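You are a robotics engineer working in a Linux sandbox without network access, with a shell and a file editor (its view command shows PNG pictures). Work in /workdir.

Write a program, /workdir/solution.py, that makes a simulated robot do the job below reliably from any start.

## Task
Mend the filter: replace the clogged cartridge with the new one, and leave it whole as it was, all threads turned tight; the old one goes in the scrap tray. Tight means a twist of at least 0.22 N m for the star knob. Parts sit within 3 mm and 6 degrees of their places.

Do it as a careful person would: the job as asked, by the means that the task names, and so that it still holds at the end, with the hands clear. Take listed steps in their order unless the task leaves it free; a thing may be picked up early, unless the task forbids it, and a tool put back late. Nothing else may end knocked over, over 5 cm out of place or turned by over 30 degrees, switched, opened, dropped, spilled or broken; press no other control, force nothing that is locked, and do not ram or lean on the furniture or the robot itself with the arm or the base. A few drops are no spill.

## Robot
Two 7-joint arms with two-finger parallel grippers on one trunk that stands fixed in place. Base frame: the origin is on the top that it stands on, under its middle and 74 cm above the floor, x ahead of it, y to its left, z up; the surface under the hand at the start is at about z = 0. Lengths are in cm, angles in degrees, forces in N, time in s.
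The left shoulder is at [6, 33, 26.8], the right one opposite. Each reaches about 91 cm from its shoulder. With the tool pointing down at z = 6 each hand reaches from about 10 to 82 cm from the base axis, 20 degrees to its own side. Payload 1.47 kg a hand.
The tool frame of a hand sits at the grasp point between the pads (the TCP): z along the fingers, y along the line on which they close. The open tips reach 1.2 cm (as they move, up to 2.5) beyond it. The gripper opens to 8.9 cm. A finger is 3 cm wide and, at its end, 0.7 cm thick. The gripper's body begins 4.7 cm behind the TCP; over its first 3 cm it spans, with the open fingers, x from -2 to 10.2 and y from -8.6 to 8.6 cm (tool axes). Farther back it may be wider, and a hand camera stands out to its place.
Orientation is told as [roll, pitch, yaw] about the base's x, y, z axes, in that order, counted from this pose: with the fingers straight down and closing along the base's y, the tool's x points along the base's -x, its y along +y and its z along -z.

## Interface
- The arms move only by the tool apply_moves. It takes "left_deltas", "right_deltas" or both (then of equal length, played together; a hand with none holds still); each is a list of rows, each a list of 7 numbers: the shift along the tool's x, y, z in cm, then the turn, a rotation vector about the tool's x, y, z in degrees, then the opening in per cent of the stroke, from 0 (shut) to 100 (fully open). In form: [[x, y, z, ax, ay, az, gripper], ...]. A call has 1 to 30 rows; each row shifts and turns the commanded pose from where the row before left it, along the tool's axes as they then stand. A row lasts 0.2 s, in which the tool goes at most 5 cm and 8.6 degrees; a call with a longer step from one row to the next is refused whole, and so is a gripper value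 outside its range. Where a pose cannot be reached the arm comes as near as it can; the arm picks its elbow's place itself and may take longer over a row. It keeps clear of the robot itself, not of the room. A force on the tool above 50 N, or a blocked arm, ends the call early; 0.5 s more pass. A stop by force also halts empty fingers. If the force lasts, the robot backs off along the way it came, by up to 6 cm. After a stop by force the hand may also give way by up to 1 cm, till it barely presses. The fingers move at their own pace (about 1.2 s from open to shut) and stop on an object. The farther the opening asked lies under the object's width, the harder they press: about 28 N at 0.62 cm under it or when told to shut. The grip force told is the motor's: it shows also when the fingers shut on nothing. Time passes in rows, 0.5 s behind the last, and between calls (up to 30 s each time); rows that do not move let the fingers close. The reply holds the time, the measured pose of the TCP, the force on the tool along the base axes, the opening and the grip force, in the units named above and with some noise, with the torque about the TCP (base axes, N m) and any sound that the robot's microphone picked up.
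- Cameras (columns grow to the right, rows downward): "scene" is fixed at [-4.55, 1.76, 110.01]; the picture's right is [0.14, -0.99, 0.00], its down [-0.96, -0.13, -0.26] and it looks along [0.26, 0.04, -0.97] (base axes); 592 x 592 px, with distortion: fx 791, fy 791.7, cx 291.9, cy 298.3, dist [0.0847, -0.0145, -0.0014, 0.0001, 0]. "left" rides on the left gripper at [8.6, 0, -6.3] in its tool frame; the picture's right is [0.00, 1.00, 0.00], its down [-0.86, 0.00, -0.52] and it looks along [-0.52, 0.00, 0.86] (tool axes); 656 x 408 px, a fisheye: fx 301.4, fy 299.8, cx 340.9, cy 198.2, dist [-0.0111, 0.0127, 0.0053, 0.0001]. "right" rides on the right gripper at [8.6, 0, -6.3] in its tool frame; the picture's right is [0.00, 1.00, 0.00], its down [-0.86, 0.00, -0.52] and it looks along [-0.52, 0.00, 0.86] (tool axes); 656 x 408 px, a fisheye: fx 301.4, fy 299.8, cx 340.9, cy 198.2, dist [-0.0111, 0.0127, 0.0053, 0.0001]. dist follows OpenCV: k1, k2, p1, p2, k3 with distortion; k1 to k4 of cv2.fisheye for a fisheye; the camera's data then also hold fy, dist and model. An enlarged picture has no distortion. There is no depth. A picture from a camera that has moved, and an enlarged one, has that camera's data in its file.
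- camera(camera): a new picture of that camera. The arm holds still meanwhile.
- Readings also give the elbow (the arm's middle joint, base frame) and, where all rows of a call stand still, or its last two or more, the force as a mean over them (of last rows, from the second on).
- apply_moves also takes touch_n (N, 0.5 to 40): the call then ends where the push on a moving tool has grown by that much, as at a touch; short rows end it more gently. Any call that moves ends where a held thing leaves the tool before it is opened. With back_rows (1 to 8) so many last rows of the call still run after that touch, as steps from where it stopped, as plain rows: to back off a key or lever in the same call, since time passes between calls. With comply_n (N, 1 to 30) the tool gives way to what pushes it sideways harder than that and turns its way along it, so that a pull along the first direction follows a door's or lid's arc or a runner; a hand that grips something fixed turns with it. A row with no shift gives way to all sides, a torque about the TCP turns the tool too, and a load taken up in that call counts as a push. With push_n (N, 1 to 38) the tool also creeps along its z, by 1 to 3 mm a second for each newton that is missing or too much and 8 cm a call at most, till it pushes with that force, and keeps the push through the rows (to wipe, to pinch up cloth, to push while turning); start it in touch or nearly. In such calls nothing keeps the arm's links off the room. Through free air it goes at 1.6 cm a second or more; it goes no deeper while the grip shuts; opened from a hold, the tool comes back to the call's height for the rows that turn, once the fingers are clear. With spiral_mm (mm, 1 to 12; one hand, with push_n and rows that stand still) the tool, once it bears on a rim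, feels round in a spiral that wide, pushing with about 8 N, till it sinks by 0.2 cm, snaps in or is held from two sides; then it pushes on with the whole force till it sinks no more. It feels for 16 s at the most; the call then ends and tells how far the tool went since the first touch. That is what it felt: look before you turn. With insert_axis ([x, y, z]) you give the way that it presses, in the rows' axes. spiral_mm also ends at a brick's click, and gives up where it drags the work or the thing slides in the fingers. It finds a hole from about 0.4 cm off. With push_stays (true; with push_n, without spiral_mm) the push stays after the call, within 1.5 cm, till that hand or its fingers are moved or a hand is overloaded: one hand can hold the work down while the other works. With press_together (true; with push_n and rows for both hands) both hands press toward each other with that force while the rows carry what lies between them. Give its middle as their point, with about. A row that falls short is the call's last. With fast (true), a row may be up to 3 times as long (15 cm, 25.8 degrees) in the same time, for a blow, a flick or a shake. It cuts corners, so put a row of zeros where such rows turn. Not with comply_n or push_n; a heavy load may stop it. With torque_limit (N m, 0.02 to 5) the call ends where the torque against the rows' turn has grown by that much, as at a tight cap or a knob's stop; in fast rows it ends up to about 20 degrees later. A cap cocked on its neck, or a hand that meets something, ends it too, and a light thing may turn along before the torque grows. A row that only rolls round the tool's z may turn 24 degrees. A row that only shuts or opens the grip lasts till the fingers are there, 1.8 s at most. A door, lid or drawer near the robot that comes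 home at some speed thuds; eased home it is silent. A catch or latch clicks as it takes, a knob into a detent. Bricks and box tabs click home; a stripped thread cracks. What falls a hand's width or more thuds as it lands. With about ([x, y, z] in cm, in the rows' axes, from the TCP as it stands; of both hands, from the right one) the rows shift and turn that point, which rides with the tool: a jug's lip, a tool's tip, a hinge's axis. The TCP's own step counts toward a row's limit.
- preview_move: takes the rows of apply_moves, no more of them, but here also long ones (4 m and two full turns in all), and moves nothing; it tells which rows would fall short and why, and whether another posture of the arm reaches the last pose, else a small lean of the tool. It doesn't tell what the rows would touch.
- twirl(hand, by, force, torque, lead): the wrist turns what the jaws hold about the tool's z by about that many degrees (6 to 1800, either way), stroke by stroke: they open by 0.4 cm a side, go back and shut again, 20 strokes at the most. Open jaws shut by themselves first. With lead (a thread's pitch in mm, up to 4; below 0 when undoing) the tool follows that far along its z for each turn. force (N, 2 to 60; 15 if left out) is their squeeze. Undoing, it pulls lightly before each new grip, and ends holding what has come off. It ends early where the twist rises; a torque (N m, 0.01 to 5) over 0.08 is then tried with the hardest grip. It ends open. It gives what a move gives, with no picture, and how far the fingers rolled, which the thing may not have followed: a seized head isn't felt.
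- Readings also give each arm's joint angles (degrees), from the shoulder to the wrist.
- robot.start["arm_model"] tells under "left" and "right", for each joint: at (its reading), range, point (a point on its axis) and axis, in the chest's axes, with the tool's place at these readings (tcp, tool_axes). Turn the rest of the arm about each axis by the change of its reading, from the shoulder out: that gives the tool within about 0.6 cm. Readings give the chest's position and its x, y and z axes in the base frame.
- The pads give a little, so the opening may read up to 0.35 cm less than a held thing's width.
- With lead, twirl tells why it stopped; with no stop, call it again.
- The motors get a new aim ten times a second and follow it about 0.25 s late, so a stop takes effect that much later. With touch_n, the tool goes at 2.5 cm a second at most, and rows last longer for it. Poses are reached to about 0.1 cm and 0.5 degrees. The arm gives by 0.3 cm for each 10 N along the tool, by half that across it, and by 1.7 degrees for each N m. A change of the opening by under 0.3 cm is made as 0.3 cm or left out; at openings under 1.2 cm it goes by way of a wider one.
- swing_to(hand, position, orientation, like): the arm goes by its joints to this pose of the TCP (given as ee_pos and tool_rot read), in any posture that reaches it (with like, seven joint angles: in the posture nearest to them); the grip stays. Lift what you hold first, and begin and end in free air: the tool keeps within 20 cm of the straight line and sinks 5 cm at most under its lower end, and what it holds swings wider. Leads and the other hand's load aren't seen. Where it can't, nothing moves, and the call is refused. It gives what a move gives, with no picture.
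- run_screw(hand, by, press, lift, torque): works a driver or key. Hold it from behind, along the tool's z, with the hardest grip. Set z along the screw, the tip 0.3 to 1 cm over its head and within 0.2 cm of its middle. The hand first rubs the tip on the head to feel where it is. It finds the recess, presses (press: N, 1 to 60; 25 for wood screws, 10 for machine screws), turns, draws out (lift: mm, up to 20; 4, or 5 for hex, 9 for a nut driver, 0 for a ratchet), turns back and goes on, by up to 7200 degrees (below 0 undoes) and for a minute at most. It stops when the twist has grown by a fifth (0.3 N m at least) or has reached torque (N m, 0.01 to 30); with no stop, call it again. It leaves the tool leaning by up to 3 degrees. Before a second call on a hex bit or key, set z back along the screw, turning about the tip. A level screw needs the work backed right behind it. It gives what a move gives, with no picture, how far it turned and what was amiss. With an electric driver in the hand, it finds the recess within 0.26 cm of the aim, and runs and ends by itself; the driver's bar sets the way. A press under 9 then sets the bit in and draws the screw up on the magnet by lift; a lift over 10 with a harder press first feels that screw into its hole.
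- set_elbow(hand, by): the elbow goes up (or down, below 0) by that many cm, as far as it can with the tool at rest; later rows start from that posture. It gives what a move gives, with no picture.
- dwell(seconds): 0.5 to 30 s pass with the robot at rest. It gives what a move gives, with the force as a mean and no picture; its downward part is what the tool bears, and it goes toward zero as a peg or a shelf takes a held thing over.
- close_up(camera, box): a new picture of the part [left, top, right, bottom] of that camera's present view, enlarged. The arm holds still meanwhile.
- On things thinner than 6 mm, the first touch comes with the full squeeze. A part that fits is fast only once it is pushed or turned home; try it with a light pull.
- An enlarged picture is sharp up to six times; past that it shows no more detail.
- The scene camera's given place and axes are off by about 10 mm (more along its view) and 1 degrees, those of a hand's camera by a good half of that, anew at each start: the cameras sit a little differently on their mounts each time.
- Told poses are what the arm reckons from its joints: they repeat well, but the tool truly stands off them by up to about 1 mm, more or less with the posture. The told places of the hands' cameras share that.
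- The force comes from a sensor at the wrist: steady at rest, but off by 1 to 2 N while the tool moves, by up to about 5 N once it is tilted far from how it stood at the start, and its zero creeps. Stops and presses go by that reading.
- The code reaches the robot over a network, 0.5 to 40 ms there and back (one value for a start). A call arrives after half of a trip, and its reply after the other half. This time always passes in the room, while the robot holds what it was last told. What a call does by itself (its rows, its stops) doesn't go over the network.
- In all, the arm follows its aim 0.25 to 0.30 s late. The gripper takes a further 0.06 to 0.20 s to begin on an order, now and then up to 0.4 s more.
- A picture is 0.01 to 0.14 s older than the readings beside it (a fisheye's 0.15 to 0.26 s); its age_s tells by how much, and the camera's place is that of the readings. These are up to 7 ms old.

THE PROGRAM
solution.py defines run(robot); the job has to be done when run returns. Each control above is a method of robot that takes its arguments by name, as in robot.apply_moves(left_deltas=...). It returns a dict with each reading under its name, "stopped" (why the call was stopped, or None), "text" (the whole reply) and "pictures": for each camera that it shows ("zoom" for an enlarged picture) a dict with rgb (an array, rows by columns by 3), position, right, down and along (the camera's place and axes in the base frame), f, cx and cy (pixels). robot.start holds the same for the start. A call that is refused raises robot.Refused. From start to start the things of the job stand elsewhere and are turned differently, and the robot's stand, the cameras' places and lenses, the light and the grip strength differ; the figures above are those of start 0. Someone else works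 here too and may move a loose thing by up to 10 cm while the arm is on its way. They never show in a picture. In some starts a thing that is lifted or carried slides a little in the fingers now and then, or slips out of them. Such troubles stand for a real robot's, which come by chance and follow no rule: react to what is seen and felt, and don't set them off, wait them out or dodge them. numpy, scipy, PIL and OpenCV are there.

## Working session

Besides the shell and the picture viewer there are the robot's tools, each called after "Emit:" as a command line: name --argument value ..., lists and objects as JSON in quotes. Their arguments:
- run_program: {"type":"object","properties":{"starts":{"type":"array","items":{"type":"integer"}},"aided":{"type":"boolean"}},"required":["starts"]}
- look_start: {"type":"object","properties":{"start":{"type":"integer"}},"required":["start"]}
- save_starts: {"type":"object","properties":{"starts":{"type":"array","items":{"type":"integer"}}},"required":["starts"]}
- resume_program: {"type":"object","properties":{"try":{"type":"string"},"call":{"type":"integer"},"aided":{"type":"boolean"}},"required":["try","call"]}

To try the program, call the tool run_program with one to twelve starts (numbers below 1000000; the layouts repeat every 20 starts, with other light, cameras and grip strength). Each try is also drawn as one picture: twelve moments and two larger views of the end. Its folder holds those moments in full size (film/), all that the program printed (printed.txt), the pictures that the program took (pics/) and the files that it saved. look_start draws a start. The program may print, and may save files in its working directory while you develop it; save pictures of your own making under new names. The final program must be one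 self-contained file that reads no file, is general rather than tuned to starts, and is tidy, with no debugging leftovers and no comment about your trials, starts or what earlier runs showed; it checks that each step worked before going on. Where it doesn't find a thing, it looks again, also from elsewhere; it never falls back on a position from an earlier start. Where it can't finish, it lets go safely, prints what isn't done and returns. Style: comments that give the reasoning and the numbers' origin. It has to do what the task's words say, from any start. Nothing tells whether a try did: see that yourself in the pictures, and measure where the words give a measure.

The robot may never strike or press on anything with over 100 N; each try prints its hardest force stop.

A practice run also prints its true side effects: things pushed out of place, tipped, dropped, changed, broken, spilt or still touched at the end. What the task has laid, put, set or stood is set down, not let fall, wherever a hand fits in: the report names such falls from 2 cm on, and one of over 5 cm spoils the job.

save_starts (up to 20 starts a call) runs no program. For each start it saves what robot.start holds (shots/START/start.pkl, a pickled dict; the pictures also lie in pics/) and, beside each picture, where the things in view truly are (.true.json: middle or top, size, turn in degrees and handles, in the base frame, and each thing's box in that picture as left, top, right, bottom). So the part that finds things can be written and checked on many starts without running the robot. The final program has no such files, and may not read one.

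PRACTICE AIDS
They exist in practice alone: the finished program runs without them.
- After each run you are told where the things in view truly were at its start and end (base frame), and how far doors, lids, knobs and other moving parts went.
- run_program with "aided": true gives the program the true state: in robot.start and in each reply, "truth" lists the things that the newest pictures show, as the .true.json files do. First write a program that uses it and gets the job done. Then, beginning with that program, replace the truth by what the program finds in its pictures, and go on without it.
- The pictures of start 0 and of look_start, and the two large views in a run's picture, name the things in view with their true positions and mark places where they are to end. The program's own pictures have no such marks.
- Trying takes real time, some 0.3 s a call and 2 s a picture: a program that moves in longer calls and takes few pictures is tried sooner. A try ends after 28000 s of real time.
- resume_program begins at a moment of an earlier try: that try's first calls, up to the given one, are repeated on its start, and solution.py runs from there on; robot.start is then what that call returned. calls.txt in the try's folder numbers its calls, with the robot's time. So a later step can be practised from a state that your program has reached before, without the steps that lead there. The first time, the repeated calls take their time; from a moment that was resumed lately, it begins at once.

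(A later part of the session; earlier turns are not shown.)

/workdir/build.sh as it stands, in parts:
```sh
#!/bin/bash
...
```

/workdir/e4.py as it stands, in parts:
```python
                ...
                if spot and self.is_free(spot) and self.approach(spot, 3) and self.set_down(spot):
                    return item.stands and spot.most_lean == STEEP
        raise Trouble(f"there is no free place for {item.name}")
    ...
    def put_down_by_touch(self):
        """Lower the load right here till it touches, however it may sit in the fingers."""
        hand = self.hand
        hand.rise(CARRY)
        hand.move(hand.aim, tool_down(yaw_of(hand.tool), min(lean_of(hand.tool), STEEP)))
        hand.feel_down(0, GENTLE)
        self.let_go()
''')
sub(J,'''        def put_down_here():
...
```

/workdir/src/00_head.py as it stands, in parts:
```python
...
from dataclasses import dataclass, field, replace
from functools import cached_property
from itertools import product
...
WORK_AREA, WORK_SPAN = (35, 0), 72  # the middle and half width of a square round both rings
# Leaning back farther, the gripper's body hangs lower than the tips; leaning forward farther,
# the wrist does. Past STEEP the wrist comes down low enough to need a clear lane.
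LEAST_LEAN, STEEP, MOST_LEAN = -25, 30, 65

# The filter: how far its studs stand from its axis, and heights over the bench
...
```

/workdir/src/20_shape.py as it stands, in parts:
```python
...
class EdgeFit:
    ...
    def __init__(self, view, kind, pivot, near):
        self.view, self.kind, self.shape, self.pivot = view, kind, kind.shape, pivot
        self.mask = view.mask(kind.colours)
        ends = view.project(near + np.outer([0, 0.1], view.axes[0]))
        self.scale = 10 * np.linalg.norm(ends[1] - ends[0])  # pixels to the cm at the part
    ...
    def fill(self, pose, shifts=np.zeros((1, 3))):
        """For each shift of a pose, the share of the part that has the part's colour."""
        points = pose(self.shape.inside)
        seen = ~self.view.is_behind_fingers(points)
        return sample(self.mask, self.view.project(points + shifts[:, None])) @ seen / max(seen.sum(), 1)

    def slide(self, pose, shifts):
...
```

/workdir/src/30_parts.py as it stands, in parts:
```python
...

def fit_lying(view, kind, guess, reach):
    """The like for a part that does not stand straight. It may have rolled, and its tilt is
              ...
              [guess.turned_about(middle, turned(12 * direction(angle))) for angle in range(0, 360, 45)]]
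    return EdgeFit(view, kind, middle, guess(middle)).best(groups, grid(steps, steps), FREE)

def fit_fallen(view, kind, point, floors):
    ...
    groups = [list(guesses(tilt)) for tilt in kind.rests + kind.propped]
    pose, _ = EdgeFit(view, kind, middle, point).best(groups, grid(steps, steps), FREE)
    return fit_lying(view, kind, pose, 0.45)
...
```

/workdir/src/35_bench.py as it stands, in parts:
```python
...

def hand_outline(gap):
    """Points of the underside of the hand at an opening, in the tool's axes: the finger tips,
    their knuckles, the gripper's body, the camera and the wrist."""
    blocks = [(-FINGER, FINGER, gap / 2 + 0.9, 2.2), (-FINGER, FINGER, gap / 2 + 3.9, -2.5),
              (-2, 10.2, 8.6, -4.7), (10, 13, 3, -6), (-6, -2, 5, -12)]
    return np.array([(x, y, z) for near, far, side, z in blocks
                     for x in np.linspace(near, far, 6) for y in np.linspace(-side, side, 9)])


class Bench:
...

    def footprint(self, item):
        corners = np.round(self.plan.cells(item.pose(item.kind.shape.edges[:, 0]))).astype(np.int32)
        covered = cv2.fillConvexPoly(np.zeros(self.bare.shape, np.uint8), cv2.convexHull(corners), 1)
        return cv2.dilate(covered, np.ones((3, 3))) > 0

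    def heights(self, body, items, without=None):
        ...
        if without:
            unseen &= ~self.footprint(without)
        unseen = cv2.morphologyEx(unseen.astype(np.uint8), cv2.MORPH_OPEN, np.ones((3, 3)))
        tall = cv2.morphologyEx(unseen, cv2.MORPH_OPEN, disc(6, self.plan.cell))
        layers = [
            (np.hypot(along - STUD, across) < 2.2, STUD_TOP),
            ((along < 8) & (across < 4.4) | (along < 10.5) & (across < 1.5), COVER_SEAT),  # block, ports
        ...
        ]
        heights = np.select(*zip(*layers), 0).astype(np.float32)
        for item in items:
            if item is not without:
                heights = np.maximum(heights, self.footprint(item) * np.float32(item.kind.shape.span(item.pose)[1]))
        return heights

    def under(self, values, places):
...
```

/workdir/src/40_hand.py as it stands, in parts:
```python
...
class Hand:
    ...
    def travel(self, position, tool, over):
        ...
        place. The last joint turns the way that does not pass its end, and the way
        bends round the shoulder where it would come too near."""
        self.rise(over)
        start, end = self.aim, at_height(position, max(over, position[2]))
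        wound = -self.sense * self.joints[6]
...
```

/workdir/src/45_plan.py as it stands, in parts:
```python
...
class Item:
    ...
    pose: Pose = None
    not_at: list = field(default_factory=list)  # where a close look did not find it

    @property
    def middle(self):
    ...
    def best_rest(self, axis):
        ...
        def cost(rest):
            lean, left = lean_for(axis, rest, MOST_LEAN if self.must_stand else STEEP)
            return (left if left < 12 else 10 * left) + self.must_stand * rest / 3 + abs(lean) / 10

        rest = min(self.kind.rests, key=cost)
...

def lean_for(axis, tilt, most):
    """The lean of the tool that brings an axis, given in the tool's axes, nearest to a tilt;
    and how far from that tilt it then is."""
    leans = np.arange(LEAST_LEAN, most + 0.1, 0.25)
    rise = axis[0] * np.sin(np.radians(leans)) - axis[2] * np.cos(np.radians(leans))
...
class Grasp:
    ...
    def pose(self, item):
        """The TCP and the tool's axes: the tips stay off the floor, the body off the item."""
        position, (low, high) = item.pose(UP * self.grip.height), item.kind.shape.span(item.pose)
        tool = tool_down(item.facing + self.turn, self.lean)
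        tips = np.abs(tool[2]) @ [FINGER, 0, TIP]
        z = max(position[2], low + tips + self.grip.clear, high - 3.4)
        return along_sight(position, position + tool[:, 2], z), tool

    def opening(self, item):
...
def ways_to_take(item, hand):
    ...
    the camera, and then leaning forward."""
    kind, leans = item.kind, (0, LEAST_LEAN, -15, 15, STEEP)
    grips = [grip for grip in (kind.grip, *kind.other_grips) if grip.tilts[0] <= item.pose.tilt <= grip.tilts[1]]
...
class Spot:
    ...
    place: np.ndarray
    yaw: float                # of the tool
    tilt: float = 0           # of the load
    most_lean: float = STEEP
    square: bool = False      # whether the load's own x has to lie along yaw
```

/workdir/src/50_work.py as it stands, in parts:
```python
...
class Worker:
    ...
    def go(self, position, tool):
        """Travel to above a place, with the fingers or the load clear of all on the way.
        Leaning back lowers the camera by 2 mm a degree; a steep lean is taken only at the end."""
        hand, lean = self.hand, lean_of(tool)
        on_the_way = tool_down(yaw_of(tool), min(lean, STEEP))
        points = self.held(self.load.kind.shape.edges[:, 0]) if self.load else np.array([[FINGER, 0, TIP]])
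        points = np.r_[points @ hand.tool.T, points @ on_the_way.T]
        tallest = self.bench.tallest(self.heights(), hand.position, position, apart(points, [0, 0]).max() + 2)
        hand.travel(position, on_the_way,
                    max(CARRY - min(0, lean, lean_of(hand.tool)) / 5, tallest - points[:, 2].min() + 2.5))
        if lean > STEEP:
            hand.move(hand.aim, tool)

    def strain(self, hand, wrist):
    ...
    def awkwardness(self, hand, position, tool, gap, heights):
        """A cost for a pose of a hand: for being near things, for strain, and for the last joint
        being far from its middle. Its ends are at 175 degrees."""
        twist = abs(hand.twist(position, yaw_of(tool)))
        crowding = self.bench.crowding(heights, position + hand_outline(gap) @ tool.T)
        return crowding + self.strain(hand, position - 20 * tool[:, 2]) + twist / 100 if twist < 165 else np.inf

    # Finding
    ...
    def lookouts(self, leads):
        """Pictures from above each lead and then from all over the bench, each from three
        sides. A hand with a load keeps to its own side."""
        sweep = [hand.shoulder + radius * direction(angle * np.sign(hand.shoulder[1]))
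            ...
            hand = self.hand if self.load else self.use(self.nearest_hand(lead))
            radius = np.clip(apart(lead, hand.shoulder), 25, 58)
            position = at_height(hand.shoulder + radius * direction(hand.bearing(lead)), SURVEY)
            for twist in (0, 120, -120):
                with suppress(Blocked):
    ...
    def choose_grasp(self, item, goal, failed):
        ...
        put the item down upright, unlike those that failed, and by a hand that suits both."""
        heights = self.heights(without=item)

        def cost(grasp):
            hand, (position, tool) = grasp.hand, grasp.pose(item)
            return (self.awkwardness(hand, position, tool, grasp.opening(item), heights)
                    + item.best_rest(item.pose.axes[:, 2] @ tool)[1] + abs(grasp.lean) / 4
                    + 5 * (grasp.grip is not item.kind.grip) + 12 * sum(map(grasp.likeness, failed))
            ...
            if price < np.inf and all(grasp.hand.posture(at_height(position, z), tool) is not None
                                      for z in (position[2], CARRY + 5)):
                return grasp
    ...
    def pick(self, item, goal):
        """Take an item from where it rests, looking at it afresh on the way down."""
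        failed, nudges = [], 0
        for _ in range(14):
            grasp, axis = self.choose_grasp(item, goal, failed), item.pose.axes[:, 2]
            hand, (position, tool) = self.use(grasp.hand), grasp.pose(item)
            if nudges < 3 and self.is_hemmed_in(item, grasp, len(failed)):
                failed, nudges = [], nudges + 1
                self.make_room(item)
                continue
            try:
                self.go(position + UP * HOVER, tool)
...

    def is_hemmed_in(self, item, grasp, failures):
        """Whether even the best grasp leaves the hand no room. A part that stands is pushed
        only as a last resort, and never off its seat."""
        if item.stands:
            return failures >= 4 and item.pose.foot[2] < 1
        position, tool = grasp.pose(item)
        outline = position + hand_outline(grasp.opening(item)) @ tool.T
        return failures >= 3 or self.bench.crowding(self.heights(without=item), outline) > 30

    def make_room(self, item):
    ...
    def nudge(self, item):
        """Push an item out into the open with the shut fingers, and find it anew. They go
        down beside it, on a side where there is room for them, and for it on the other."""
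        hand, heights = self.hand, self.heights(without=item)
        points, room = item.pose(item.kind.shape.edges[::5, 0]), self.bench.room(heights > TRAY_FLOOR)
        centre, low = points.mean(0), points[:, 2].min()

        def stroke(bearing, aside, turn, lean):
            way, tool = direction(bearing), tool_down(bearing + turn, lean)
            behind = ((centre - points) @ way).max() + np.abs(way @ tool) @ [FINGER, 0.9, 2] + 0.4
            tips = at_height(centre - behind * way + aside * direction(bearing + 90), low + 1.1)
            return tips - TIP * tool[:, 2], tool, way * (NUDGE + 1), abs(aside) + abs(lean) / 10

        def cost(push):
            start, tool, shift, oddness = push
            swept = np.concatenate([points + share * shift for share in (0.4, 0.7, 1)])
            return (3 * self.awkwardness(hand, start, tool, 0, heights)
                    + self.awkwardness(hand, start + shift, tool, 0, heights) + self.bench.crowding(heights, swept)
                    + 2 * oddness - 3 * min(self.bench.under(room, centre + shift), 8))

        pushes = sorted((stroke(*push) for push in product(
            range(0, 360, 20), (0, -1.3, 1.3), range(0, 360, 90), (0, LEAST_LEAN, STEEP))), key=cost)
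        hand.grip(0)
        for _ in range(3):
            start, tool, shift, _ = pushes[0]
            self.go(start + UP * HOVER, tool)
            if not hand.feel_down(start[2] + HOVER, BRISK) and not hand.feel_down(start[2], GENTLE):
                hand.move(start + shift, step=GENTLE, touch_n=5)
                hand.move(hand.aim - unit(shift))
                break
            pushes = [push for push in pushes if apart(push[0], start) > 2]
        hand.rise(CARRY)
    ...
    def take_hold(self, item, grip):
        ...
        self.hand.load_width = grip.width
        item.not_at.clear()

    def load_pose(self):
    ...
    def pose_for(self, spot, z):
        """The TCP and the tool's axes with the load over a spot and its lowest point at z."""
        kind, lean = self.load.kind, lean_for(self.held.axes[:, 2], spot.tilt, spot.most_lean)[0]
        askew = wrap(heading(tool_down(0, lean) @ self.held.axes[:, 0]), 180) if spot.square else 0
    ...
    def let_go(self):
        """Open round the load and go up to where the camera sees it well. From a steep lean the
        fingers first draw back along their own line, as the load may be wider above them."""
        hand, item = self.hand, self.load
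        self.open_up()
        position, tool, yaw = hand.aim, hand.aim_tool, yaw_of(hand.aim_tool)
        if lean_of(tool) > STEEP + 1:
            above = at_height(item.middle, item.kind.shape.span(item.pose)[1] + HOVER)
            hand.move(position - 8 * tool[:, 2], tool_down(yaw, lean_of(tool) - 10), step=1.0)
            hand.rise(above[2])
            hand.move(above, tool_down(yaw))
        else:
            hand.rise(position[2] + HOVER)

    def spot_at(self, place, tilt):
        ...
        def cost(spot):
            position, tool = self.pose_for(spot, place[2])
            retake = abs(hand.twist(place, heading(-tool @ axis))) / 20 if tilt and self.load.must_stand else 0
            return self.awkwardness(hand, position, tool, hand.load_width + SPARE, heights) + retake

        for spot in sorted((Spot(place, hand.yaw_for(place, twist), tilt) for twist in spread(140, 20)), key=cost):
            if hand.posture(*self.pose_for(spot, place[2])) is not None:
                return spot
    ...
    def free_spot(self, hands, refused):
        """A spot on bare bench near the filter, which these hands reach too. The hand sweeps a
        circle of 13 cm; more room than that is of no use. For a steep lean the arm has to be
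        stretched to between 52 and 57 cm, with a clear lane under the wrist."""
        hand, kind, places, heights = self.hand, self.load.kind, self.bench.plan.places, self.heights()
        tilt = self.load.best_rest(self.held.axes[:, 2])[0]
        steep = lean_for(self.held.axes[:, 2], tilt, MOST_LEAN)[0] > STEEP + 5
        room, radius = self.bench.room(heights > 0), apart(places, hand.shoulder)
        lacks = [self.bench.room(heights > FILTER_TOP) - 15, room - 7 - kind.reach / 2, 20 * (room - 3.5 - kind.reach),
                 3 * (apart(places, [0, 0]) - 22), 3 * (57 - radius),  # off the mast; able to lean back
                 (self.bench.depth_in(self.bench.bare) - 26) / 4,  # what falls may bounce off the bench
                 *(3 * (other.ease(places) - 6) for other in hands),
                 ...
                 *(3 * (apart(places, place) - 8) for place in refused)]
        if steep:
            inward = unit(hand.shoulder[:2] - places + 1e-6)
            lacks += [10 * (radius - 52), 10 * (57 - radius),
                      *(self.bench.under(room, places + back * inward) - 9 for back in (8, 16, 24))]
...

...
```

```bash
cd /workdir && cat > e6.py <<'EOF'
from ed import *
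sub(S,'''        self.mask = view.mask(kind.colours)
''','')
sub(S,'''        """For each shift of a pose, the share of the part that has the part's colour."""
        points = pose(self.shape.inside)
        seen = ~self.view.is_behind_fingers(points)
        return sample(self.mask, self.view.project(points + shifts[:, None])) @ seen / max(seen.sum(), 1)
''','''        """For each shift of a pose, the share of the part that shows in the right colour."""
        points, tones = pose(self.shape.inside), self.shape.tones(self.view, pose)
        seen, pixels = ~self.view.is_behind_fingers(points), self.view.project(points + shifts[:, None])
        return sum(sample(self.view.colours[name], pixels) @ (seen & (tones == tone))
                   for tone, name in enumerate(self.kind.colours)) / max(seen.sum(), 1)
''')
sub(P,'''def fit_lying(view, kind, guess, reach):''','''def on_its_side(kind):
    """A knob that lies shows much the same edges whichever way it points, so its colours count."""
    return replace(kind, least_fill=0.5) if kind is KNOB else kind


def fit_lying(view, kind, guess, reach):''')
sub(P,'''    return EdgeFit(view, kind, middle, guess(middle)).best(groups, grid(steps, steps), FREE)''',
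'''    return EdgeFit(view, on_its_side(kind), middle, guess(middle)).best(groups, grid(steps, steps), FREE)''')
sub(P,'''    pose, _ = EdgeFit(view, kind, middle, point).best(''','''    pose, _ = EdgeFit(view, on_its_side(kind), middle, point).best(''')
EOF
python e6.py && cat > tk4.py <<'EOF'
from tk import *
from multiprocessing import Pool
C=[c for c in cases if c[0][:3] in('035','036','040') and (c[8]=='star k' and np.linalg.norm(c[9][:2])<2.5 or c[7]>0.64)]
def go(c):
    run,call,pt,fl,foot,tilt,spin,sc,name,off,tt=c
    v=view_of(run,call); p,s=fit_fallen(v,KNOB,np.array(pt),fl); f=EdgeFit(v,KNOB,UP,p.foot).fill(p)[0]
    ax=direction(spin)*np.sin(np.radians(tilt))*(20<tilt<160)+UP*np.cos(np.radians(tilt)); true=np.array(foot)+1.5*ax-off
    return f'{run[:3]}{run[9:]} {call} {name[:4]} was {sc} {tilt:.0f} {np.linalg.norm(off[:2]):.1f} now {s:.2f} f{f:.2f} {p.tilt:.0f}/{tt} off {apart(p(UP*1.5),true):.1f} {p(UP*1.5)[2]-true[2]:.1f} turn {np.degrees(np.arccos(np.clip(ax@p.axes[:,2],-1,1))):.0f}'
if __name__=='__main__':
    print(len(C))
    with Pool(2) as p: print('\n'.join(p.map(go,C,1)))
EOF
OMP_NUM_THREADS=1 timeout 570 python tk4.py
```

```text
68
0351 175 star was 0.94 0 0.1 now 0.94 f1.00 0/0 off 0.2 0.1 turn 0
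0351 244 star was 0.83 180 0.1 now 0.83 f0.97 179/180 off 0.1 0.1 turn 1
03514 153 star was 0.88 65 0.3 now 0.88 f1.00 65/65 off 0.3 0.1 turn 0
03514 233 star was 0.94 180 0.2 now 0.93 f0.95 180/180 off 0.2 0.2 turn 1
03514 310 star was 0.84 179 0.2 now 0.84 f0.93 179/180 off 0.2 -0.1 turn 2
03515 169 leaf was 0.68 90 13.4 now 0.52 f0.53 11/0 off 14.6 -11.5 turn 98
03515 208 cart was 0.68 86 4.4 now 0.46 f0.95 36/0 off 1.4 -1.7 turn 87
03515 557 clog was 0.67 62 9.3 now 0.48 f0.58 9/0 off 8.4 -3.5 turn 70
03515 705 cart was 0.66 94 2.3 now 0.57 f0.92 19/0 off 1.6 -1.3 turn 94
03515 810 cart was 0.67 93 3.8 now 0.53 f1.00 26/0 off 1.3 -1.6 turn 110
03515 920 cart was 0.68 90 1.8 now 0.53 f1.00 17/0 off 1.0 -1.8 turn 89
03515 931 cart was 0.65 73 3.0 now 0.57 f1.00 22/0 off 1.4 -1.8 turn 72
03515 949 clog was 0.66 55 10.3 now 0.00 f0.39 64/0 off 9.3 -3.8 turn 9
03515 959 clog was 0.68 51 11.1 now 0.49 f0.53 27/0 off 9.7 -2.0 turn 78
03515 1020 clog was 0.66 71 8.7 now 0.00 f0.40 20/0 off 8.2 -4.8 turn 91
03515 1182 cart was 0.67 91 0.4 now 0.61 f1.00 52/0 off 1.4 -1.2 turn 88
03515 1184 cart was 0.74 90 3.7 now 0.58 f1.00 72/0 off 0.3 -0.6 turn 96
03515 1237 leaf was 0.65 88 17.1 now 0.50 f1.00 16/0 off 18.1 -8.9 turn 91
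03515 1273 cart was 0.65 90 0.3 now 0.63 f1.00 66/0 off 0.1 -1.8 turn 92
03515 1375 leaf was 0.66 66 18.1 now 0.52 f0.68 23/0 off 18.9 -10.9 turn 86
03515 1630 leaf was 0.71 167 6.9 now 0.62 f0.94 6/0 off 7.3 -12.2 turn 165
03515 1676 leaf was 0.65 93 7.7 now 0.60 f0.99 16/0 off 7.4 -11.7 turn 84
03515 1686 cart was 0.65 90 2.3 now 0.54 f0.91 56/0 off 0.6 -1.8 turn 90
03516 208 star was 0.8 178 0.1 now 0.80 f0.85 178/180 off 0.1 -0.0 turn 3
03517 567 star was 0.85 179 0.1 now 0.85 f0.95 179/180 off 0.1 0.1 turn 1
03517 597 star was 0.86 180 0.1 now 0.86 f0.97 180/180 off 0.1 0.3 turn 0
03517 1013 leaf was 0.65 69 14.2 now 0.00 f0.33 70/0 off 12.9 -11.3 turn 1
03517 1561 star was 0.65 65 7.7 now 0.00 f0.46 61/0 off 8.4 1.1 turn 6
03517 1596 filt was 0.66 90 7.5 now 0.48 f0.90 67/0 off 3.4 -2.8 turn 56
03517 1656 star was 0.68 60 7.6 now 0.49 f0.52 18/0 off 8.1 0.5 turn 71
03517 1752 leaf was 0.65 53 7.6 now 0.60 f0.98 31/0 off 7.4 -10.9 turn 81
03517 1757 star was 0.65 74 8.0 now 0.00 f0.32 70/0 off 7.7 -0.3 turn 18
03517 1788 star was 0.67 60 7.6 now 0.00 f0.42 24/0 off 7.6 2.9 turn 79
03517 1790 leaf was 0.7 70 5.1 now 0.56 f0.72 22/0 off 7.0 -11.7 turn 87
03519 415 star was 0.94 1 0.1 now 0.94 f1.00 1/0 off 0.1 0.1 turn 1
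036106 817 star was 0.78 65 0.2 now 0.78 f0.93 65/65 off 0.2 0.1 turn 0
036106 851 star was 0.81 65 0.1 now 0.81 f0.90 65/65 off 0.1 0.1 turn 0
036106 869 star was 0.84 66 0.2 now 0.84 f0.90 66/66 off 0.1 0.0 turn 0
036106 895 star was 0.78 89 0.2 now 0.78 f0.83 89/90 off 0.2 0.1 turn 0
036110 455 star was 0.95 0 0.0 now 0.95 f1.00 0/0 off 0.0 0.1 turn 1
040105 450 star was 0.8 90 0.1 now 0.80 f0.76 90/90 off 0.1 -0.1 turn 0
040105 562 star was 0.79 65 0.1 now 0.78 f0.88 65/65 off 0.1 0.1 turn 0
040105 581 star was 0.8 66 0.1 now 0.80 f0.92 66/66 off 0.1 -0.0 turn 0
040105 606 star was 0.79 66 0.1 now 0.79 f0.91 66/66 off 0.1 0.0 turn 0
040105 629 star was 0.76 65 0.1 now 0.76 f0.88 65/66 off 0.1 0.1 turn 0
040105 785 cart was 0.67 71 8.6 now 0.00 f0.43 20/0 off 8.3 -4.4 turn 86
040105 789 leaf was 0.71 87 15.5 now 0.52 f0.65 4/0 off 15.4 -11.0 turn 83
040105 821 leaf was 0.65 93 16.4 now 0.48 f0.89 16/0 off 15.2 -11.7 turn 95
040105 1195 leaf was 0.69 177 6.0 now 0.65 f1.00 18/0 off 5.9 -11.5 turn 162
040105 1292 leaf was 0.66 15 6.4 now 0.66 f0.99 15/0 off 6.7 -9.6 turn 21
040105 1312 cart was 0.65 73 8.7 now 0.00 f0.18 73/0 off 8.7 -4.4 turn 0
040105 1339 leaf was 0.66 92 7.8 now 0.64 f1.00 20/0 off 7.9 -12.1 turn 86
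040115 183 star was 0.95 1 0.1 now 0.95 f1.00 1/0 off 0.1 0.0 turn 1
040117 181 star was 0.6 84 0.6 now 0.70 f0.80 89/90 off 0.3 -0.5 turn 10
040117 185 star was 0.65 97 13.7 now 0.49 f0.92 12/90 off 13.6 -0.2 turn 86
040117 201 star was 0.66 82 0.3 now 0.61 f0.93 69/90 off 0.6 1.9 turn 13
040117 210 star was 0.65 90 0.2 now 0.70 f0.77 89/90 off 0.3 -0.2 turn 95
040117 221 star was 0.74 91 0.3 now 0.75 f0.87 86/90 off 0.2 0.5 turn 5
040117 240 star was 0.71 94 0.5 now 0.66 f0.87 76/90 off 0.3 1.3 turn 98
040117 249 star was 0.66 91 0.7 now 0.75 f0.95 88/90 off 0.1 0.2 turn 96
040117 251 cart was 0.7 90 0.8 now 0.57 f1.00 64/0 off 1.2 -1.2 turn 88
040117 260 star was 0.83 90 0.1 now 0.83 f0.77 90/90 off 0.1 -0.1 turn 0
040117 278 star was 0.69 83 0.3 now 0.69 f0.88 83/90 off 0.3 0.1 turn 0
040117 288 star was 0.71 94 0.8 now 0.74 f0.95 89/90 off 0.2 -0.2 turn 91
040117 290 cart was 0.7 90 2.0 now 0.58 f1.00 62/0 off 0.8 -1.9 turn 91
040117 299 star was 0.83 90 0.1 now 0.83 f0.77 90/90 off 0.1 -0.1 turn 0
040117 316 star was 0.68 83 0.2 now 0.70 f0.93 83/90 off 0.2 -0.4 turn 2
040117 326 star was 0.75 94 0.7 now 0.75 f0.95 89/90 off 0.1 0.1 turn 91
```

```bash
cd /workdir && cat > e7.py <<'EOF'
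from ed import *
# ---- head
sub(HD,'''# Leaning back farther, the gripper's body hangs lower than the tips; leaning forward farther,
# the wrist does. Past STEEP the wrist comes down low enough to need a clear lane.
LEAST_LEAN, STEEP, MOST_LEAN = -25, 30, 65
''','''# Leaning back farther, the camera comes down to the bench with the tips; leaning forward
# farther, the wrist no longer passes over the filter. Between them they stand a lying part up.
LEAST_LEAN, MOST_LEAN = -40, 45
''')
# ---- bench
sub(B,'''    """Points of the underside of the hand at an opening, in the tool's axes: the finger tips,
    their knuckles, the gripper's body, the camera and the wrist."""
    blocks = [(-FINGER, FINGER, gap / 2 + 0.9, 2.2), (-FINGER, FINGER, gap / 2 + 3.9, -2.5),
              (-2, 10.2, 8.6, -4.7), (10, 13, 3, -6), (-6, -2, 5, -12)]
    return np.array([(x, y, z) for near, far, side, z in blocks
                     for x in np.linspace(near, far, 6) for y in np.linspace(-side, side, 9)])
''','''    """Points of the underside of the hand at an opening, in the tool's axes and at most 1 cm
    apart. Its parts are given by the x of both ends, their half width and their z."""
    parts = [(-FINGER, FINGER, gap / 2 + 0.9, 2.3),         # the finger tips
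             (-FINGER, FINGER, gap / 2 + 3, -3),            # their knuckles
             (-FINGER, FINGER, gap / 2 + 5, -4 - gap / 4),  # their links
             (-3.2, 3.2, 5, -4.7),                          # the gripper's body
             (-5.3, -3.2, 2, -8.5),                         # the box on its back
             (7, 10.5, 2, -6.8),                            # the camera
             (-6, 6, 6, -17)]                               # the wrist
    return np.array([(x, y, z) for near, far, side, z in parts
                     for x in np.linspace(near, far, int(far - near) + 2)
                     for y in np.linspace(-side, side, int(2 * side) + 2)])
''')
sub(B,'''def hand_outline(gap):''','''@cache
def hand_outline(gap):''')
sub(HD,'from functools import cached_property','from functools import cache, cached_property')
sub(B,'''    def footprint(self, item):
        corners = np.round(self.plan.cells(item.pose(item.kind.shape.edges[:, 0]))).astype(np.int32)
        covered = cv2.fillConvexPoly(np.zeros(self.bare.shape, np.uint8), cv2.convexHull(corners), 1)
        return cv2.dilate(covered, np.ones((3, 3))) > 0
''','''    def relief(self, item):
        """How high an item stands on each cell: its edges, with the gaps between them filled."""
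        points, heights = item.pose(item.kind.shape.edges[:, 0]), np.zeros(self.bare.shape, np.float32)
        columns, rows = np.clip(np.round(self.plan.cells(points)), 0, len(heights) - 1).astype(int).T
        np.maximum.at(heights, (rows, columns), points[:, 2])
        return cv2.morphologyEx(heights, cv2.MORPH_CLOSE, disc(2.3, self.plan.cell))
''')
sub(B,'''            unseen &= ~self.footprint(without)
''','''            unseen &= self.room(self.relief(without) > 0) > 2
''')
sub(B,'''(np.hypot(along - STUD, across) < 2.2, STUD_TOP),''','''(np.hypot(along - STUD, across) < 1.3, STUD_TOP),''')
sub(B,'''        heights = np.select(*zip(*layers), 0).astype(np.float32)
        for item in items:
            if item is not without:
                heights = np.maximum(heights, self.footprint(item) * np.float32(item.kind.shape.span(item.pose)[1]))
        return heights
''','''        return np.max([np.select(*zip(*layers), 0).astype(np.float32),
                       *(self.relief(item) for item in items if item is not without)], axis=0)
''')
# ---- plan
sub(G,'''            lean, left = lean_for(axis, rest, MOST_LEAN if self.must_stand else STEEP)
            return (left if left < 12 else 10 * left) + self.must_stand * rest / 3 + abs(lean) / 10
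''','''            lean, left = lean_for(axis, rest)
            retakes = 12 + rest / 4 if rest and self.must_stand else 0
            return (left if left < 12 else 10 * left) + retakes + abs(lean) / 10
''')
sub(G,'def lean_for(axis, tilt, most):','def lean_for(axis, tilt):')
sub(G,'np.arange(LEAST_LEAN, most + 0.1, 0.25)','np.arange(LEAST_LEAN, MOST_LEAN + 0.1, 0.25)')
sub(G,'''        """The TCP and the tool's axes: the tips stay off the floor, the body off the item."""
        position, (low, high) = item.pose(UP * self.grip.height), item.kind.shape.span(item.pose)
        tool = tool_down(item.facing + self.turn, self.lean)
        tips = np.abs(tool[2]) @ [FINGER, 0, TIP]
        z = max(position[2], low + tips + self.grip.clear, high - 3.4)
        return along_sight(position, position + tool[:, 2], z), tool
''','''        """The TCP and the tool's axes. The tips stay off the floor and the body off the item,
        and slanting tips reach no farther down from its top than straight ones."""
        tool, (low, high) = tool_down(item.facing + self.turn, self.lean), item.kind.shape.span(item.pose)
        down, along = np.abs([UP, item.pose.axes[:, 2]] @ tool) @ [FINGER, 0, TIP]
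        position = item.pose(UP * (self.grip.height + max(0, along - TIP) * (self.grip is item.kind.grip)))
        return at_height(position, max(position[2], low + down + self.grip.clear, high - 3.4)), tool
''')
sub(G,'''(0, LEAST_LEAN, -15, 15, STEEP)''','''(0, -15, -28, LEAST_LEAN, 15, 30)''')
sub(G,'''    yaw: float                # of the tool
    tilt: float = 0           # of the load
    most_lean: float = STEEP
    square: bool = False      # whether the load's own x has to lie along yaw
''','''    yaw: float            # of the tool
    tilt: float = 0       # of the load
    square: bool = False  # whether the load's own x has to lie along yaw
''')
# ---- work
sub(W,'''        """Travel to above a place, with the fingers or the load clear of all on the way.
        Leaning back lowers the camera by 2 mm a degree; a steep lean is taken only at the end."""
        hand, lean = self.hand, lean_of(tool)
        on_the_way = tool_down(yaw_of(tool), min(lean, STEEP))
        points = self.held(self.load.kind.shape.edges[:, 0]) if self.load else np.array([[FINGER, 0, TIP]])
        points = np.r_[points @ hand.tool.T, points @ on_the_way.T]
        tallest = self.bench.tallest(self.heights(), hand.position, position, apart(points, [0, 0]).max() + 2)
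        hand.travel(position, on_the_way,
                    max(CARRY - min(0, lean, lean_of(hand.tool)) / 5, tallest - points[:, 2].min() + 2.5))
        if lean > STEEP:
            hand.move(hand.aim, tool)
''','''        """Travel to above a place, with the fingers or the load clear of all on the way. A lean
        lowers the camera or the gripper's body, by up to 1.5 mm a degree."""
        hand = self.hand
        points = self.held(self.load.kind.shape.edges[:, 0]) if self.load else np.array([[FINGER, 0, TIP]])
        points = np.r_[points @ hand.tool.T, points @ tool.T]
        tallest = self.bench.tallest(self.heights(), hand.position, position, apart(points, [0, 0]).max() + 3)
        lean = max(abs(lean_of(tool)), abs(lean_of(hand.tool)))
        hand.travel(position, tool, max(CARRY + 0.15 * lean, tallest - points[:, 2].min() + 2.5))
''')
sub(W,'''        being far from its middle. Its ends are at 175 degrees."""
        twist = abs(hand.twist(position, yaw_of(tool)))
        crowding = self.bench.crowding(heights, position + hand_outline(gap) @ tool.T)
        return crowding + self.strain(hand, position - 20 * tool[:, 2]) + twist / 100 if twist < 165 else np.inf
''','''        being far from its middle. Its ends are at 175 degrees; a forward lean adds to its angle."""
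        twist = abs(hand.twist(position, yaw_of(tool))) + 1.5 * max(0, lean_of(tool))
        crowding = self.bench.crowding(heights, position + hand_outline(gap) @ tool.T)
        return crowding + self.strain(hand, position - 20 * tool[:, 2]) + twist / 100 if twist < 165 else np.inf
''')
sub(W,'''        sides. A hand with a load keeps to its own side."""''','''        sides. A hand with a load keeps to its own side, and none goes near the mast."""''')
sub(W,'''            radius = np.clip(apart(lead, hand.shoulder), 25, 58)
            position = at_height(hand.shoulder + radius * direction(hand.bearing(lead)), SURVEY)
''','''            radius, side = np.clip(apart(lead, hand.shoulder), 25, 58), np.sign(hand.shoulder[1])
            bearing = side * np.clip(side * hand.bearing(lead), -65, 110)
            position = at_height(hand.shoulder + radius * direction(bearing), SURVEY)
''')
sub(W,'''                                      for z in (position[2], CARRY + 5)):''','''                                      for z in (position[2], CARRY + 6)):''')
sub(W,'''        failed, nudges = [], 0
        for _ in range(14):
            grasp, axis = self.choose_grasp(item, goal, failed), item.pose.axes[:, 2]
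            hand, (position, tool) = self.use(grasp.hand), grasp.pose(item)
            if nudges < 3 and self.is_hemmed_in(item, grasp, len(failed)):
                failed, nudges = [], nudges + 1
                self.make_room(item)
                continue
''','''        failed, nudges = [], 0
        for _ in range(20):
            grasp, axis = self.choose_grasp(item, goal, failed), item.pose.axes[:, 2]
            hand, (position, tool) = self.use(grasp.hand), grasp.pose(item)
            if self.is_hemmed_in(item, grasp, len(failed), nudges):
                failed, nudges = [], nudges + 1
                self.make_room(item)
                continue
''')
sub(W,'''    def is_hemmed_in(self, item, grasp, failures):
        """Whether even the best grasp leaves the hand no room. A part that stands is pushed
        only as a last resort, and never off its seat."""
        if item.stands:
            return failures >= 4 and item.pose.foot[2] < 1
        position, tool = grasp.pose(item)
        outline = position + hand_outline(grasp.opening(item)) @ tool.T
        return failures >= 3 or self.bench.crowding(self.heights(without=item), outline) > 30
''','''    def is_hemmed_in(self, item, grasp, failures, nudges):
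        """Whether even the best grasp leaves the hand no room. A part that stands is pushed
        only as a last resort, and never off its seat. After two pushes a tight grasp gets a try."""
        if item.stands:
            return failures >= 4 and item.pose.foot[2] < 1
        position, tool = grasp.pose(item)
        outline = position + hand_outline(grasp.opening(item)) @ tool.T
        is_tight = self.bench.crowding(self.heights(without=item), outline) > 30
        return failures >= 3 or is_tight and (nudges < 2 or failures > 0)
''')
sub(W,'''        """Push an item out into the open with the shut fingers, and find it anew. They go
        down beside it, on a side where there is room for them, and for it on the other."""
        hand, heights = self.hand, self.heights(without=item)
        points, room = item.pose(item.kind.shape.edges[::5, 0]), self.bench.room(heights > TRAY_FLOOR)
        centre, low = points.mean(0), points[:, 2].min()

        def stroke(bearing, aside, turn, lean):
            way, tool = direction(bearing), tool_down(bearing + turn, lean)
            behind = ((centre - points) @ way).max() + np.abs(way @ tool) @ [FINGER, 0.9, 2] + 0.4
            tips = at_height(centre - behind * way + aside * direction(bearing + 90), low + 1.1)
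            return tips - TIP * tool[:, 2], tool, way * (NUDGE + 1), abs(aside) + abs(lean) / 10

        def cost(push):
            start, tool, shift, oddness = push
            swept = np.concatenate([points + share * shift for share in (0.4, 0.7, 1)])
            return (3 * self.awkwardness(hand, start, tool, 0, heights)
                    + self.awkwardness(hand, start + shift, tool, 0, heights) + self.bench.crowding(heights, swept)
                    + 2 * oddness - 3 * min(self.bench.under(room, centre + shift), 8))

        pushes = sorted((stroke(*push) for push in product(
            range(0, 360, 20), (0, -1.3, 1.3), range(0, 360, 90), (0, LEAST_LEAN, STEEP))), key=cost)
        hand.grip(0)
        for _ in range(3):
            start, tool, shift, _ = pushes[0]
            self.go(start + UP * HOVER, tool)
            if not hand.feel_down(start[2] + HOVER, BRISK) and not hand.feel_down(start[2], GENTLE):
                hand.move(start + shift, step=GENTLE, touch_n=5)
                hand.move(hand.aim - unit(shift))
                break
''','''        """Push an item out into the open with the shut fingers, and find it anew. They go down
        beside it: low, or just under its top where something else lies there. What has been
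        tried at this place is not tried again."""
        hand, heights = self.hand, self.heights(without=item)
        points, room = item.pose(item.kind.shape.edges[::5, 0]), self.bench.room(heights > TRAY_FLOOR)
        centre, (low, high) = points.mean(0), item.kind.shape.span(item.pose)
        tried = [bearing for place, bearing in item.pushed if apart(place, centre) < 2]

        def path_cost(bearing):
            shift = NUDGE * direction(bearing)
            swept = np.concatenate([points + share * shift for share in (0.3, 0.5, 0.75, 1)])
            return (2 * self.bench.crowding(heights, swept) - 3 * min(self.bench.under(room, centre + shift), 8)
                    + 100 * sum(abs(wrap(bearing - other)) < 50 for other in tried))

        def pushes_toward(bearing):
            way, cost = direction(bearing), path_cost(bearing)
            for z, aside, turn, lean in product((low + 0.6, high - 0.8), (0, -1.3, 1.3), range(0, 360, 90),
                                                (0, -25, 25)):
                tool, shift = tool_down(bearing + turn, lean), way * (NUDGE + 1)
                behind = ((centre - points[points[:, 2] > z - 0.5]) @ way).max() + 0.4
                start = at_height(centre - (behind + np.abs(way @ tool) @ [FINGER, 0.9, TIP]) * way
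                                  + aside * direction(bearing + 90), z + np.abs(tool[2]) @ [FINGER, 0, TIP])
                start = start - at_height(tool[:, 2], 0) * TIP * (turn % 180 > 0)  # the tips, not the TCP
                yield (cost + 2 * self.awkwardness(hand, start, tool, 0, heights)
                       + self.awkwardness(hand, start + shift, tool, 0, heights)
                       + 2 * abs(aside) + abs(lean) / 5 + 3 * (z - low)), start, tool, shift

        pushes = [push[1:] for push in sorted((push for bearing in range(0, 360, 20) for push in
                                               pushes_toward(bearing)), key=lambda push: push[0])]
        hand.grip(0)
        for _ in range(3):
            start, tool, shift = pushes[0]
            self.go(start + UP * HOVER, tool)
            item.pushed.append((centre, heading(shift)))
            if not hand.feel_down(start[2] + HOVER, BRISK) and not hand.feel_down(start[2], GENTLE):
                hand.move(start + shift, step=GENTLE, touch_n=5)
                hand.move(hand.aim - unit(shift))
                break
''')
sub(G,'''    not_at: list = field(default_factory=list)  # where a close look did not find it
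''','''    not_at: list = field(default_factory=list)  # where a close look did not find it
    pushed: list = field(default_factory=list)  # from where and which way it has been pushed
''')
sub(W,'''        item.not_at.clear()
''','''        item.not_at, item.pushed = [], []
''')
sub(W,'lean_for(self.held.axes[:, 2], spot.tilt, spot.most_lean)[0]','lean_for(self.held.axes[:, 2], spot.tilt)[0]')
sub(W,'''        """Open round the load and go up to where the camera sees it well. From a steep lean the
        fingers first draw back along their own line, as the load may be wider above them."""
        hand, item = self.hand, self.load
        self.open_up()
        position, tool, yaw = hand.aim, hand.aim_tool, yaw_of(hand.aim_tool)
        if lean_of(tool) > STEEP + 1:
            above = at_height(item.middle, item.kind.shape.span(item.pose)[1] + HOVER)
            hand.move(position - 8 * tool[:, 2], tool_down(yaw, lean_of(tool) - 10), step=1.0)
            hand.rise(above[2])
            hand.move(above, tool_down(yaw))
        else:
            hand.rise(position[2] + HOVER)
''','''        """Open round the load and go up to where the camera sees it well. The fingers draw back
        along their own line, as the load may be wider above them."""
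        hand, item = self.hand, self.load
        self.open_up()
        position, tool = hand.aim, hand.aim_tool
        hand.move(position - HOVER * tool[:, 2])
        if abs(lean_of(tool)) > 15:
            above = at_height(position, max(position[2], item.kind.shape.span(item.pose)[1]) + HOVER)
            hand.rise(above[2])
            hand.move(above, tool_down(yaw_of(tool)))
''')
sub(W,'''            position, tool = self.pose_for(spot, place[2])
            retake = abs(hand.twist(place, heading(-tool @ axis))) / 20 if tilt and self.load.must_stand else 0
            return self.awkwardness(hand, position, tool, hand.load_width + SPARE, heights) + retake
''','''            position, tool = self.pose_for(spot, place[2])
            poses = [(position, tool)]
            if tilt and self.load.must_stand:
                poses.append((at_height(place, 3), tool_down(heading(-tool @ axis), LEAST_LEAN)))
            return sum(self.awkwardness(hand, *pose, hand.load_width + SPARE, heights) for pose in poses)
''')
sub(W,'''        """A spot on bare bench near the filter, which these hands reach too. The hand sweeps a
        circle of 13 cm; more room than that is of no use. For a steep lean the arm has to be
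        stretched to between 52 and 57 cm, with a clear lane under the wrist."""
        hand, kind, places, heights = self.hand, self.load.kind, self.bench.plan.places, self.heights()
        tilt = self.load.best_rest(self.held.axes[:, 2])[0]
        steep = lean_for(self.held.axes[:, 2], tilt, MOST_LEAN)[0] > STEEP + 5
        room, radius = self.bench.room(heights > 0), apart(places, hand.shoulder)
        lacks = [self.bench.room(heights > FILTER_TOP) - 15, room - 7 - kind.reach / 2, 20 * (room - 3.5 - kind.reach),
                 3 * (apart(places, [0, 0]) - 22), 3 * (57 - radius),  # off the mast; able to lean back
''','''        """A spot on bare bench near the filter, which these hands reach too. The hand sweeps a
        circle of 11 cm, and a part that did not stand needs more room for the hand to lean."""
        hand, kind, places, heights = self.hand, self.load.kind, self.bench.plan.places, self.heights()
        room, wanted = self.bench.room(heights > 0), 8 + kind.reach / 2 + 3 * (not self.load.stands)
        lacks = [self.bench.room(heights > FILTER_TOP) - 15, room - wanted, 20 * (room - 4.5 - kind.reach),
                 3 * (apart(places, [0, 0]) - 22),  # off the mast
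                 3 * (55 - apart(places, hand.shoulder)),  # able to lean back
''')
sub(W,'''        if steep:
            inward = unit(hand.shoulder[:2] - places + 1e-6)
            lacks += [10 * (radius - 52), 10 * (57 - radius),
                      *(self.bench.under(room, places + back * inward) - 9 for back in (8, 16, 24))]
''','')
sub(W,'''        return Spot(place, hand.yaw_for(place, 0), tilt, MOST_LEAN) if steep else self.spot_at(place, tilt)
''','''        return self.spot_at(place, self.load.best_rest(self.held.axes[:, 2])[0])
''')
sub(W,'''        """Put the load on a level spot that it is over, and see where it rests. Where it is
        laid down the finger tips may touch first, 1 cm early."""''','''        """Put the load on a level spot that it is over, and see where it rests. Where the
        hand leans the finger tips may touch first, 1 cm early."""''')
sub(W,'''> (1.3 if spot.tilt else 0.5):''','''> 1.3:''')
sub(W,'''        """Put the load on bare bench, as upright as it can be. Tells whether it can stay there:
        the few spots fit for standing a part up are kept free."""''','''        """Put the load on bare bench, as upright as it can be; tells whether it stands."""''')
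sub(W,'''return item.stands and spot.most_lean == STEEP''','''return item.stands''')
sub(W,'''        hand = self.hand
        hand.rise(CARRY)
        hand.move(hand.aim, tool_down(yaw_of(hand.tool), min(lean_of(hand.tool), STEEP)))
        hand.feel_down(0, GENTLE)
        self.let_go()
''','''        self.hand.feel_down(0, GENTLE)
        self.let_go()
''')
sub(W,'''        self.go(self.pose_for(spot, 0)[0], tool_down(spot.yaw, min(lean_of(self.pose_for(spot, 0)[1]), STEEP)))
''','''        self.go(*self.pose_for(spot, 0))
''')
EOF
python e7.py && ./build.sh && grep -n "STEEP\|footprint\|most_lean" src/*.py; sed -i 's/for EDGE,col in .*/for EDGE,col in ((0,(0,0,255)),):/' fs.py; python fs.py
```

```text
1893 solution.py
036_start100 (46,34)e30r9 (29,46)e34r9 (43,48)e34r12 |
036_start101 (36,-13)e28r9 (35,0)e40r9 (27,12)e28r12 |
036_start102 (36,13)e40r8 (42,6)e34r7 (46,-49)e14r12 |
036_start103 (36,-7)e34r9 (32,28)e38r10 (31,42)e26r12 |
036_start104 (37,-9)e38r9 (32,39)e38r9 (45,46)e32r12 |
036_start105 (36,19)e40r9 (32,30)e34r10 (45,36)e28r12 |
036_start106 (36,29)e40r9 (33,-7)e40r10 (49,35)e28r12 |
036_start107 (36,29)e40r9 (36,40)e40r9 (36,54)e40r12 |
036_start108 (39,16)e32r9 (38,-6)e34r9 (44,29)e28r12 |
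036_start109 (38,24)e38r9 (44,36)e32r9 (54,46)e22r12 |
036_start110 (32,27)e36r10 (43,26)e34r9 (51,37)e26r12 |
036_start111 (31,42)e26r13 (31,26)e38r9 (23,53)e16r12 |
032_start12 (36,29)e36r9 (45,35)e30r9 (31,43)e22r13 |
034_start13 (42,35)e34r9 (32,40)e38r9 (43,49)e32r12 |
035_start14 (34,30)e34r10 (44,35)e28r9 (30,44)e20r13 |
035_start15 (36,24)e40r9 (46,29)e30r9 (32,38)e31r13 |
035_start16 (41,-9)e36r8 (32,36)e28r9 (45,42)e22r12 |
035_start17 (47,-32)e24r9 (24,14)e36r7 (45,-46)e18r12 |
035_start19 (36,19)e40r9 (34,30)e34r9 (46,38)e26r12 |
```

```bash
cd /workdir && cat > e8.py <<'EOF'
from ed import *
sub(W,'''                tool, shift = tool_down(bearing + turn, lean), way * (NUDGE + 1)
                behind = ((centre - points[points[:, 2] > z - 0.5]) @ way).max() + 0.4
                start = at_height(centre - (behind + np.abs(way @ tool) @ [FINGER, 0.9, TIP]) * way
                                  + aside * direction(bearing + 90), z + np.abs(tool[2]) @ [FINGER, 0, TIP])
                start = start - at_height(tool[:, 2], 0) * TIP * (turn % 180 > 0)  # the tips, not the TCP
''','''                tool, shift = tool_down(bearing + turn, lean), way * (NUDGE + 1)
                rear = ((centre - points[points[:, 2] > z - 0.5]) @ way).max()
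                tips = centre - (rear + np.abs(way @ tool) @ [FINGER, 0.9, 2] + 0.4) * way
                tips = at_height(tips + aside * direction(bearing + 90), z + FINGER * abs(tool[2, 0]))
                start = tips - TIP * tool[:, 2]
''')
sub(W,'''        """Open round the load and go up to where the camera sees it well. The fingers draw back
        along their own line, as the load may be wider above them."""
        hand, item = self.hand, self.load
        self.open_up()
        position, tool = hand.aim, hand.aim_tool
        hand.move(position - HOVER * tool[:, 2])
        if abs(lean_of(tool)) > 15:
            above = at_height(position, max(position[2], item.kind.shape.span(item.pose)[1]) + HOVER)
            hand.rise(above[2])
            hand.move(above, tool_down(yaw_of(tool)))
''','''        """Open round the load and go up to where the camera sees it well. Fingers that lean
        forward first draw back along their own line, as the load may be wider above them."""
        hand, item = self.hand, self.load
        self.open_up()
        position, tool = hand.aim, hand.aim_tool
        if lean_of(tool) < 15:
            return hand.rise(position[2] + HOVER)
        above = at_height(position, max(position[2], item.kind.shape.span(item.pose)[1]) + HOVER)
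        hand.move(position - HOVER * tool[:, 2])
        hand.rise(above[2])
        hand.move(above, tool_down(yaw_of(tool)))
''')
sub(W,'''        heights = self.heights(without=item)

        def cost(grasp):
            hand, (position, tool) = grasp.hand, grasp.pose(item)
            return (self.awkwardness(hand, position, tool, grasp.opening(item), heights)
''','''        heights, own = self.heights(without=item), self.bench.relief(item)
        body = hand_outline(0)[hand_outline(0)[:, 2] < -4.5]

        def cost(grasp):
            hand, (position, tool) = grasp.hand, grasp.pose(item)
            return (self.awkwardness(hand, position, tool, grasp.opening(item), heights)
                    + self.bench.crowding(own, position + body @ tool.T)
''')
sub(W,'''np.clip(side * hand.bearing(lead), -65, 110)''','''np.clip(side * hand.bearing(lead), -60, 100)''')
sub(H,'''        bends round the shoulder where it would come too near."""
        self.rise(over)
''','''        bends round the front of the shoulder where it would come too near."""
        self.rise(over)
        bearings = self.bearing(self.aim), self.bearing(position)
        if np.prod(bearings) < 0 and np.ptp(bearings) > 150:
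            self.travel(at_height(self.shoulder + (NEAREST + 6) * direction(0), SURVEY), tool_down(180), SURVEY)
''')
EOF
python e8.py && ./build.sh && cat > tg.py <<'EOF'
from fs import *
import time
def fmt(g): return f'{g.hand.side} h{g.grip.height} turn {g.turn} lean {g.lean}'
def case(run,call,idx,foot,tilt,spin):
    m=mender(run); st=pickle.load(open(f'runs/{run}/state_{call}.pkl','rb')); m.bench.bare,m.bench.red=st['bare'],st['red']
    for it,p in zip(m.items,st["items"]): it.pose=p and Pose(*p)
    m.hand=[h for h in m.hands if h.side==st['hand']][0]; it=m.items[idx]; it.pose=Pose(foot,turned(UP*spin)@turned([0,tilt,0])@turned(UP*(90 if idx==0 else 0)))
    t=time.time(); g=m.choose_grasp(it,m.body.foot,[]); P,T=g.pose(it)
    print(run,foot,tilt,spin,'->',fmt(g),'crowd %.0f'%m.bench.crowding(m.heights(without=it),P+hand_outline(g.opening(it))@T.T),'rest',it.best_rest(it.pose.axes[:,2]@T),f'{time.time()-t:.1f}s')
    return m,it
if __name__=='__main__':
    m,it=case('040_start117',175,4,[27.96,-12.13,1.6],90,-172)
    class Stop(Exception): pass
    def go(p,t): print('  push at',(p-UP*HOVER+TIP*t[:,2]).round(1),'yaw',round(yaw_of(t)),'lean',round(lean_of(t)))
    m.go=go; m.hand.grip=lambda g:0; m.hand.feel_down=lambda *a:True; m.hand.rise=lambda z:0; m.search=lambda *a:0
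    t=time.time(); m.nudge(it); print([round(b) for _,b in it.pushed],time.time()-t)
    for f,t,s in (([36.02,16.6,1.55],90,-31),([34,20,1.55],90,-120),([39.36,10.56,1.01],65,-77),([40.08,6.05,0.9],65,-78),([39.59,-1.68,.98],65,-48)): case('040_start105',444,3,f,t,s)
    for f,t,s in (([32.52,35.74,3.4],88,-79),([45.45,31.9,3.4],88,2),([25,43.6,3.4],88,10),([45,43.6,3.4],88,170),([45,43.6,8.2],135,10)): case('036_start106',522,0,f,t,s)
EOF
python tg.py
```

```text
1899 solution.py
040_start117 [27.96, -12.13, 1.6] 90 -172 -> right h2.8 turn 180 lean -40 crowd 62 rest (0, np.float64(9.500000000000139)) 0.1s
  push at [ 22.9 -12.5   3.2] yaw -110 lean 25
  push at [ 28.9 -10.7   2.6] yaw 150 lean 0
  push at [ 29.4 -11.5   3.2] yaw 130 lean -25
[-20, -120, -140] 0.19095993041992188
040_start105 [36.02, 16.6, 1.55] 90 -31 -> right h2.8 turn 0 lean 0 crowd 0 rest (65, np.float64(30.75)) 0.0s
040_start105 [34, 20, 1.55] 90 -120 -> left h2.8 turn 0 lean 0 crowd 0 rest (65, np.float64(30.750000000000014)) 0.1s
040_start105 [39.36, 10.56, 1.01] 65 -77 -> left h2.8 turn 0 lean -28 crowd 0 rest (65, np.float64(31.05)) 0.1s
040_start105 [40.08, 6.05, 0.9] 65 -78 -> left h1.5 turn 90 lean 0 crowd 53 rest (65, np.float64(28.25)) 0.0s
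040_start105 [39.59, -1.68, 0.98] 65 -48 -> right h2.8 turn 0 lean -15 crowd 57 rest (65, np.float64(29.750000000000014)) 0.0s
036_start106 [32.52, 35.74, 3.4] 88 -79 -> left h2.5 turn 180 lean 0 crowd 0 rest (88, np.float64(34.0)) 0.1s
036_start106 [45.45, 31.9, 3.4] 88 2 -> left h10.8 turn 180 lean 0 crowd 0 rest (88, np.float64(34.0)) 0.1s
036_start106 [25, 43.6, 3.4] 88 10 -> left h10.8 turn 180 lean -40 crowd 0 rest (0, np.float64(7.499999999999923)) 0.0s
036_start106 [45, 43.6, 3.4] 88 170 -> left h10.8 turn 180 lean -40 crowd 0 rest (0, np.float64(7.499999999999558)) 0.1s
036_start106 [45, 43.6, 8.2] 135 10 -> left h2.5 turn 180 lean 0 crowd 0 rest (88, np.float64(40.5)) 0.0s
```

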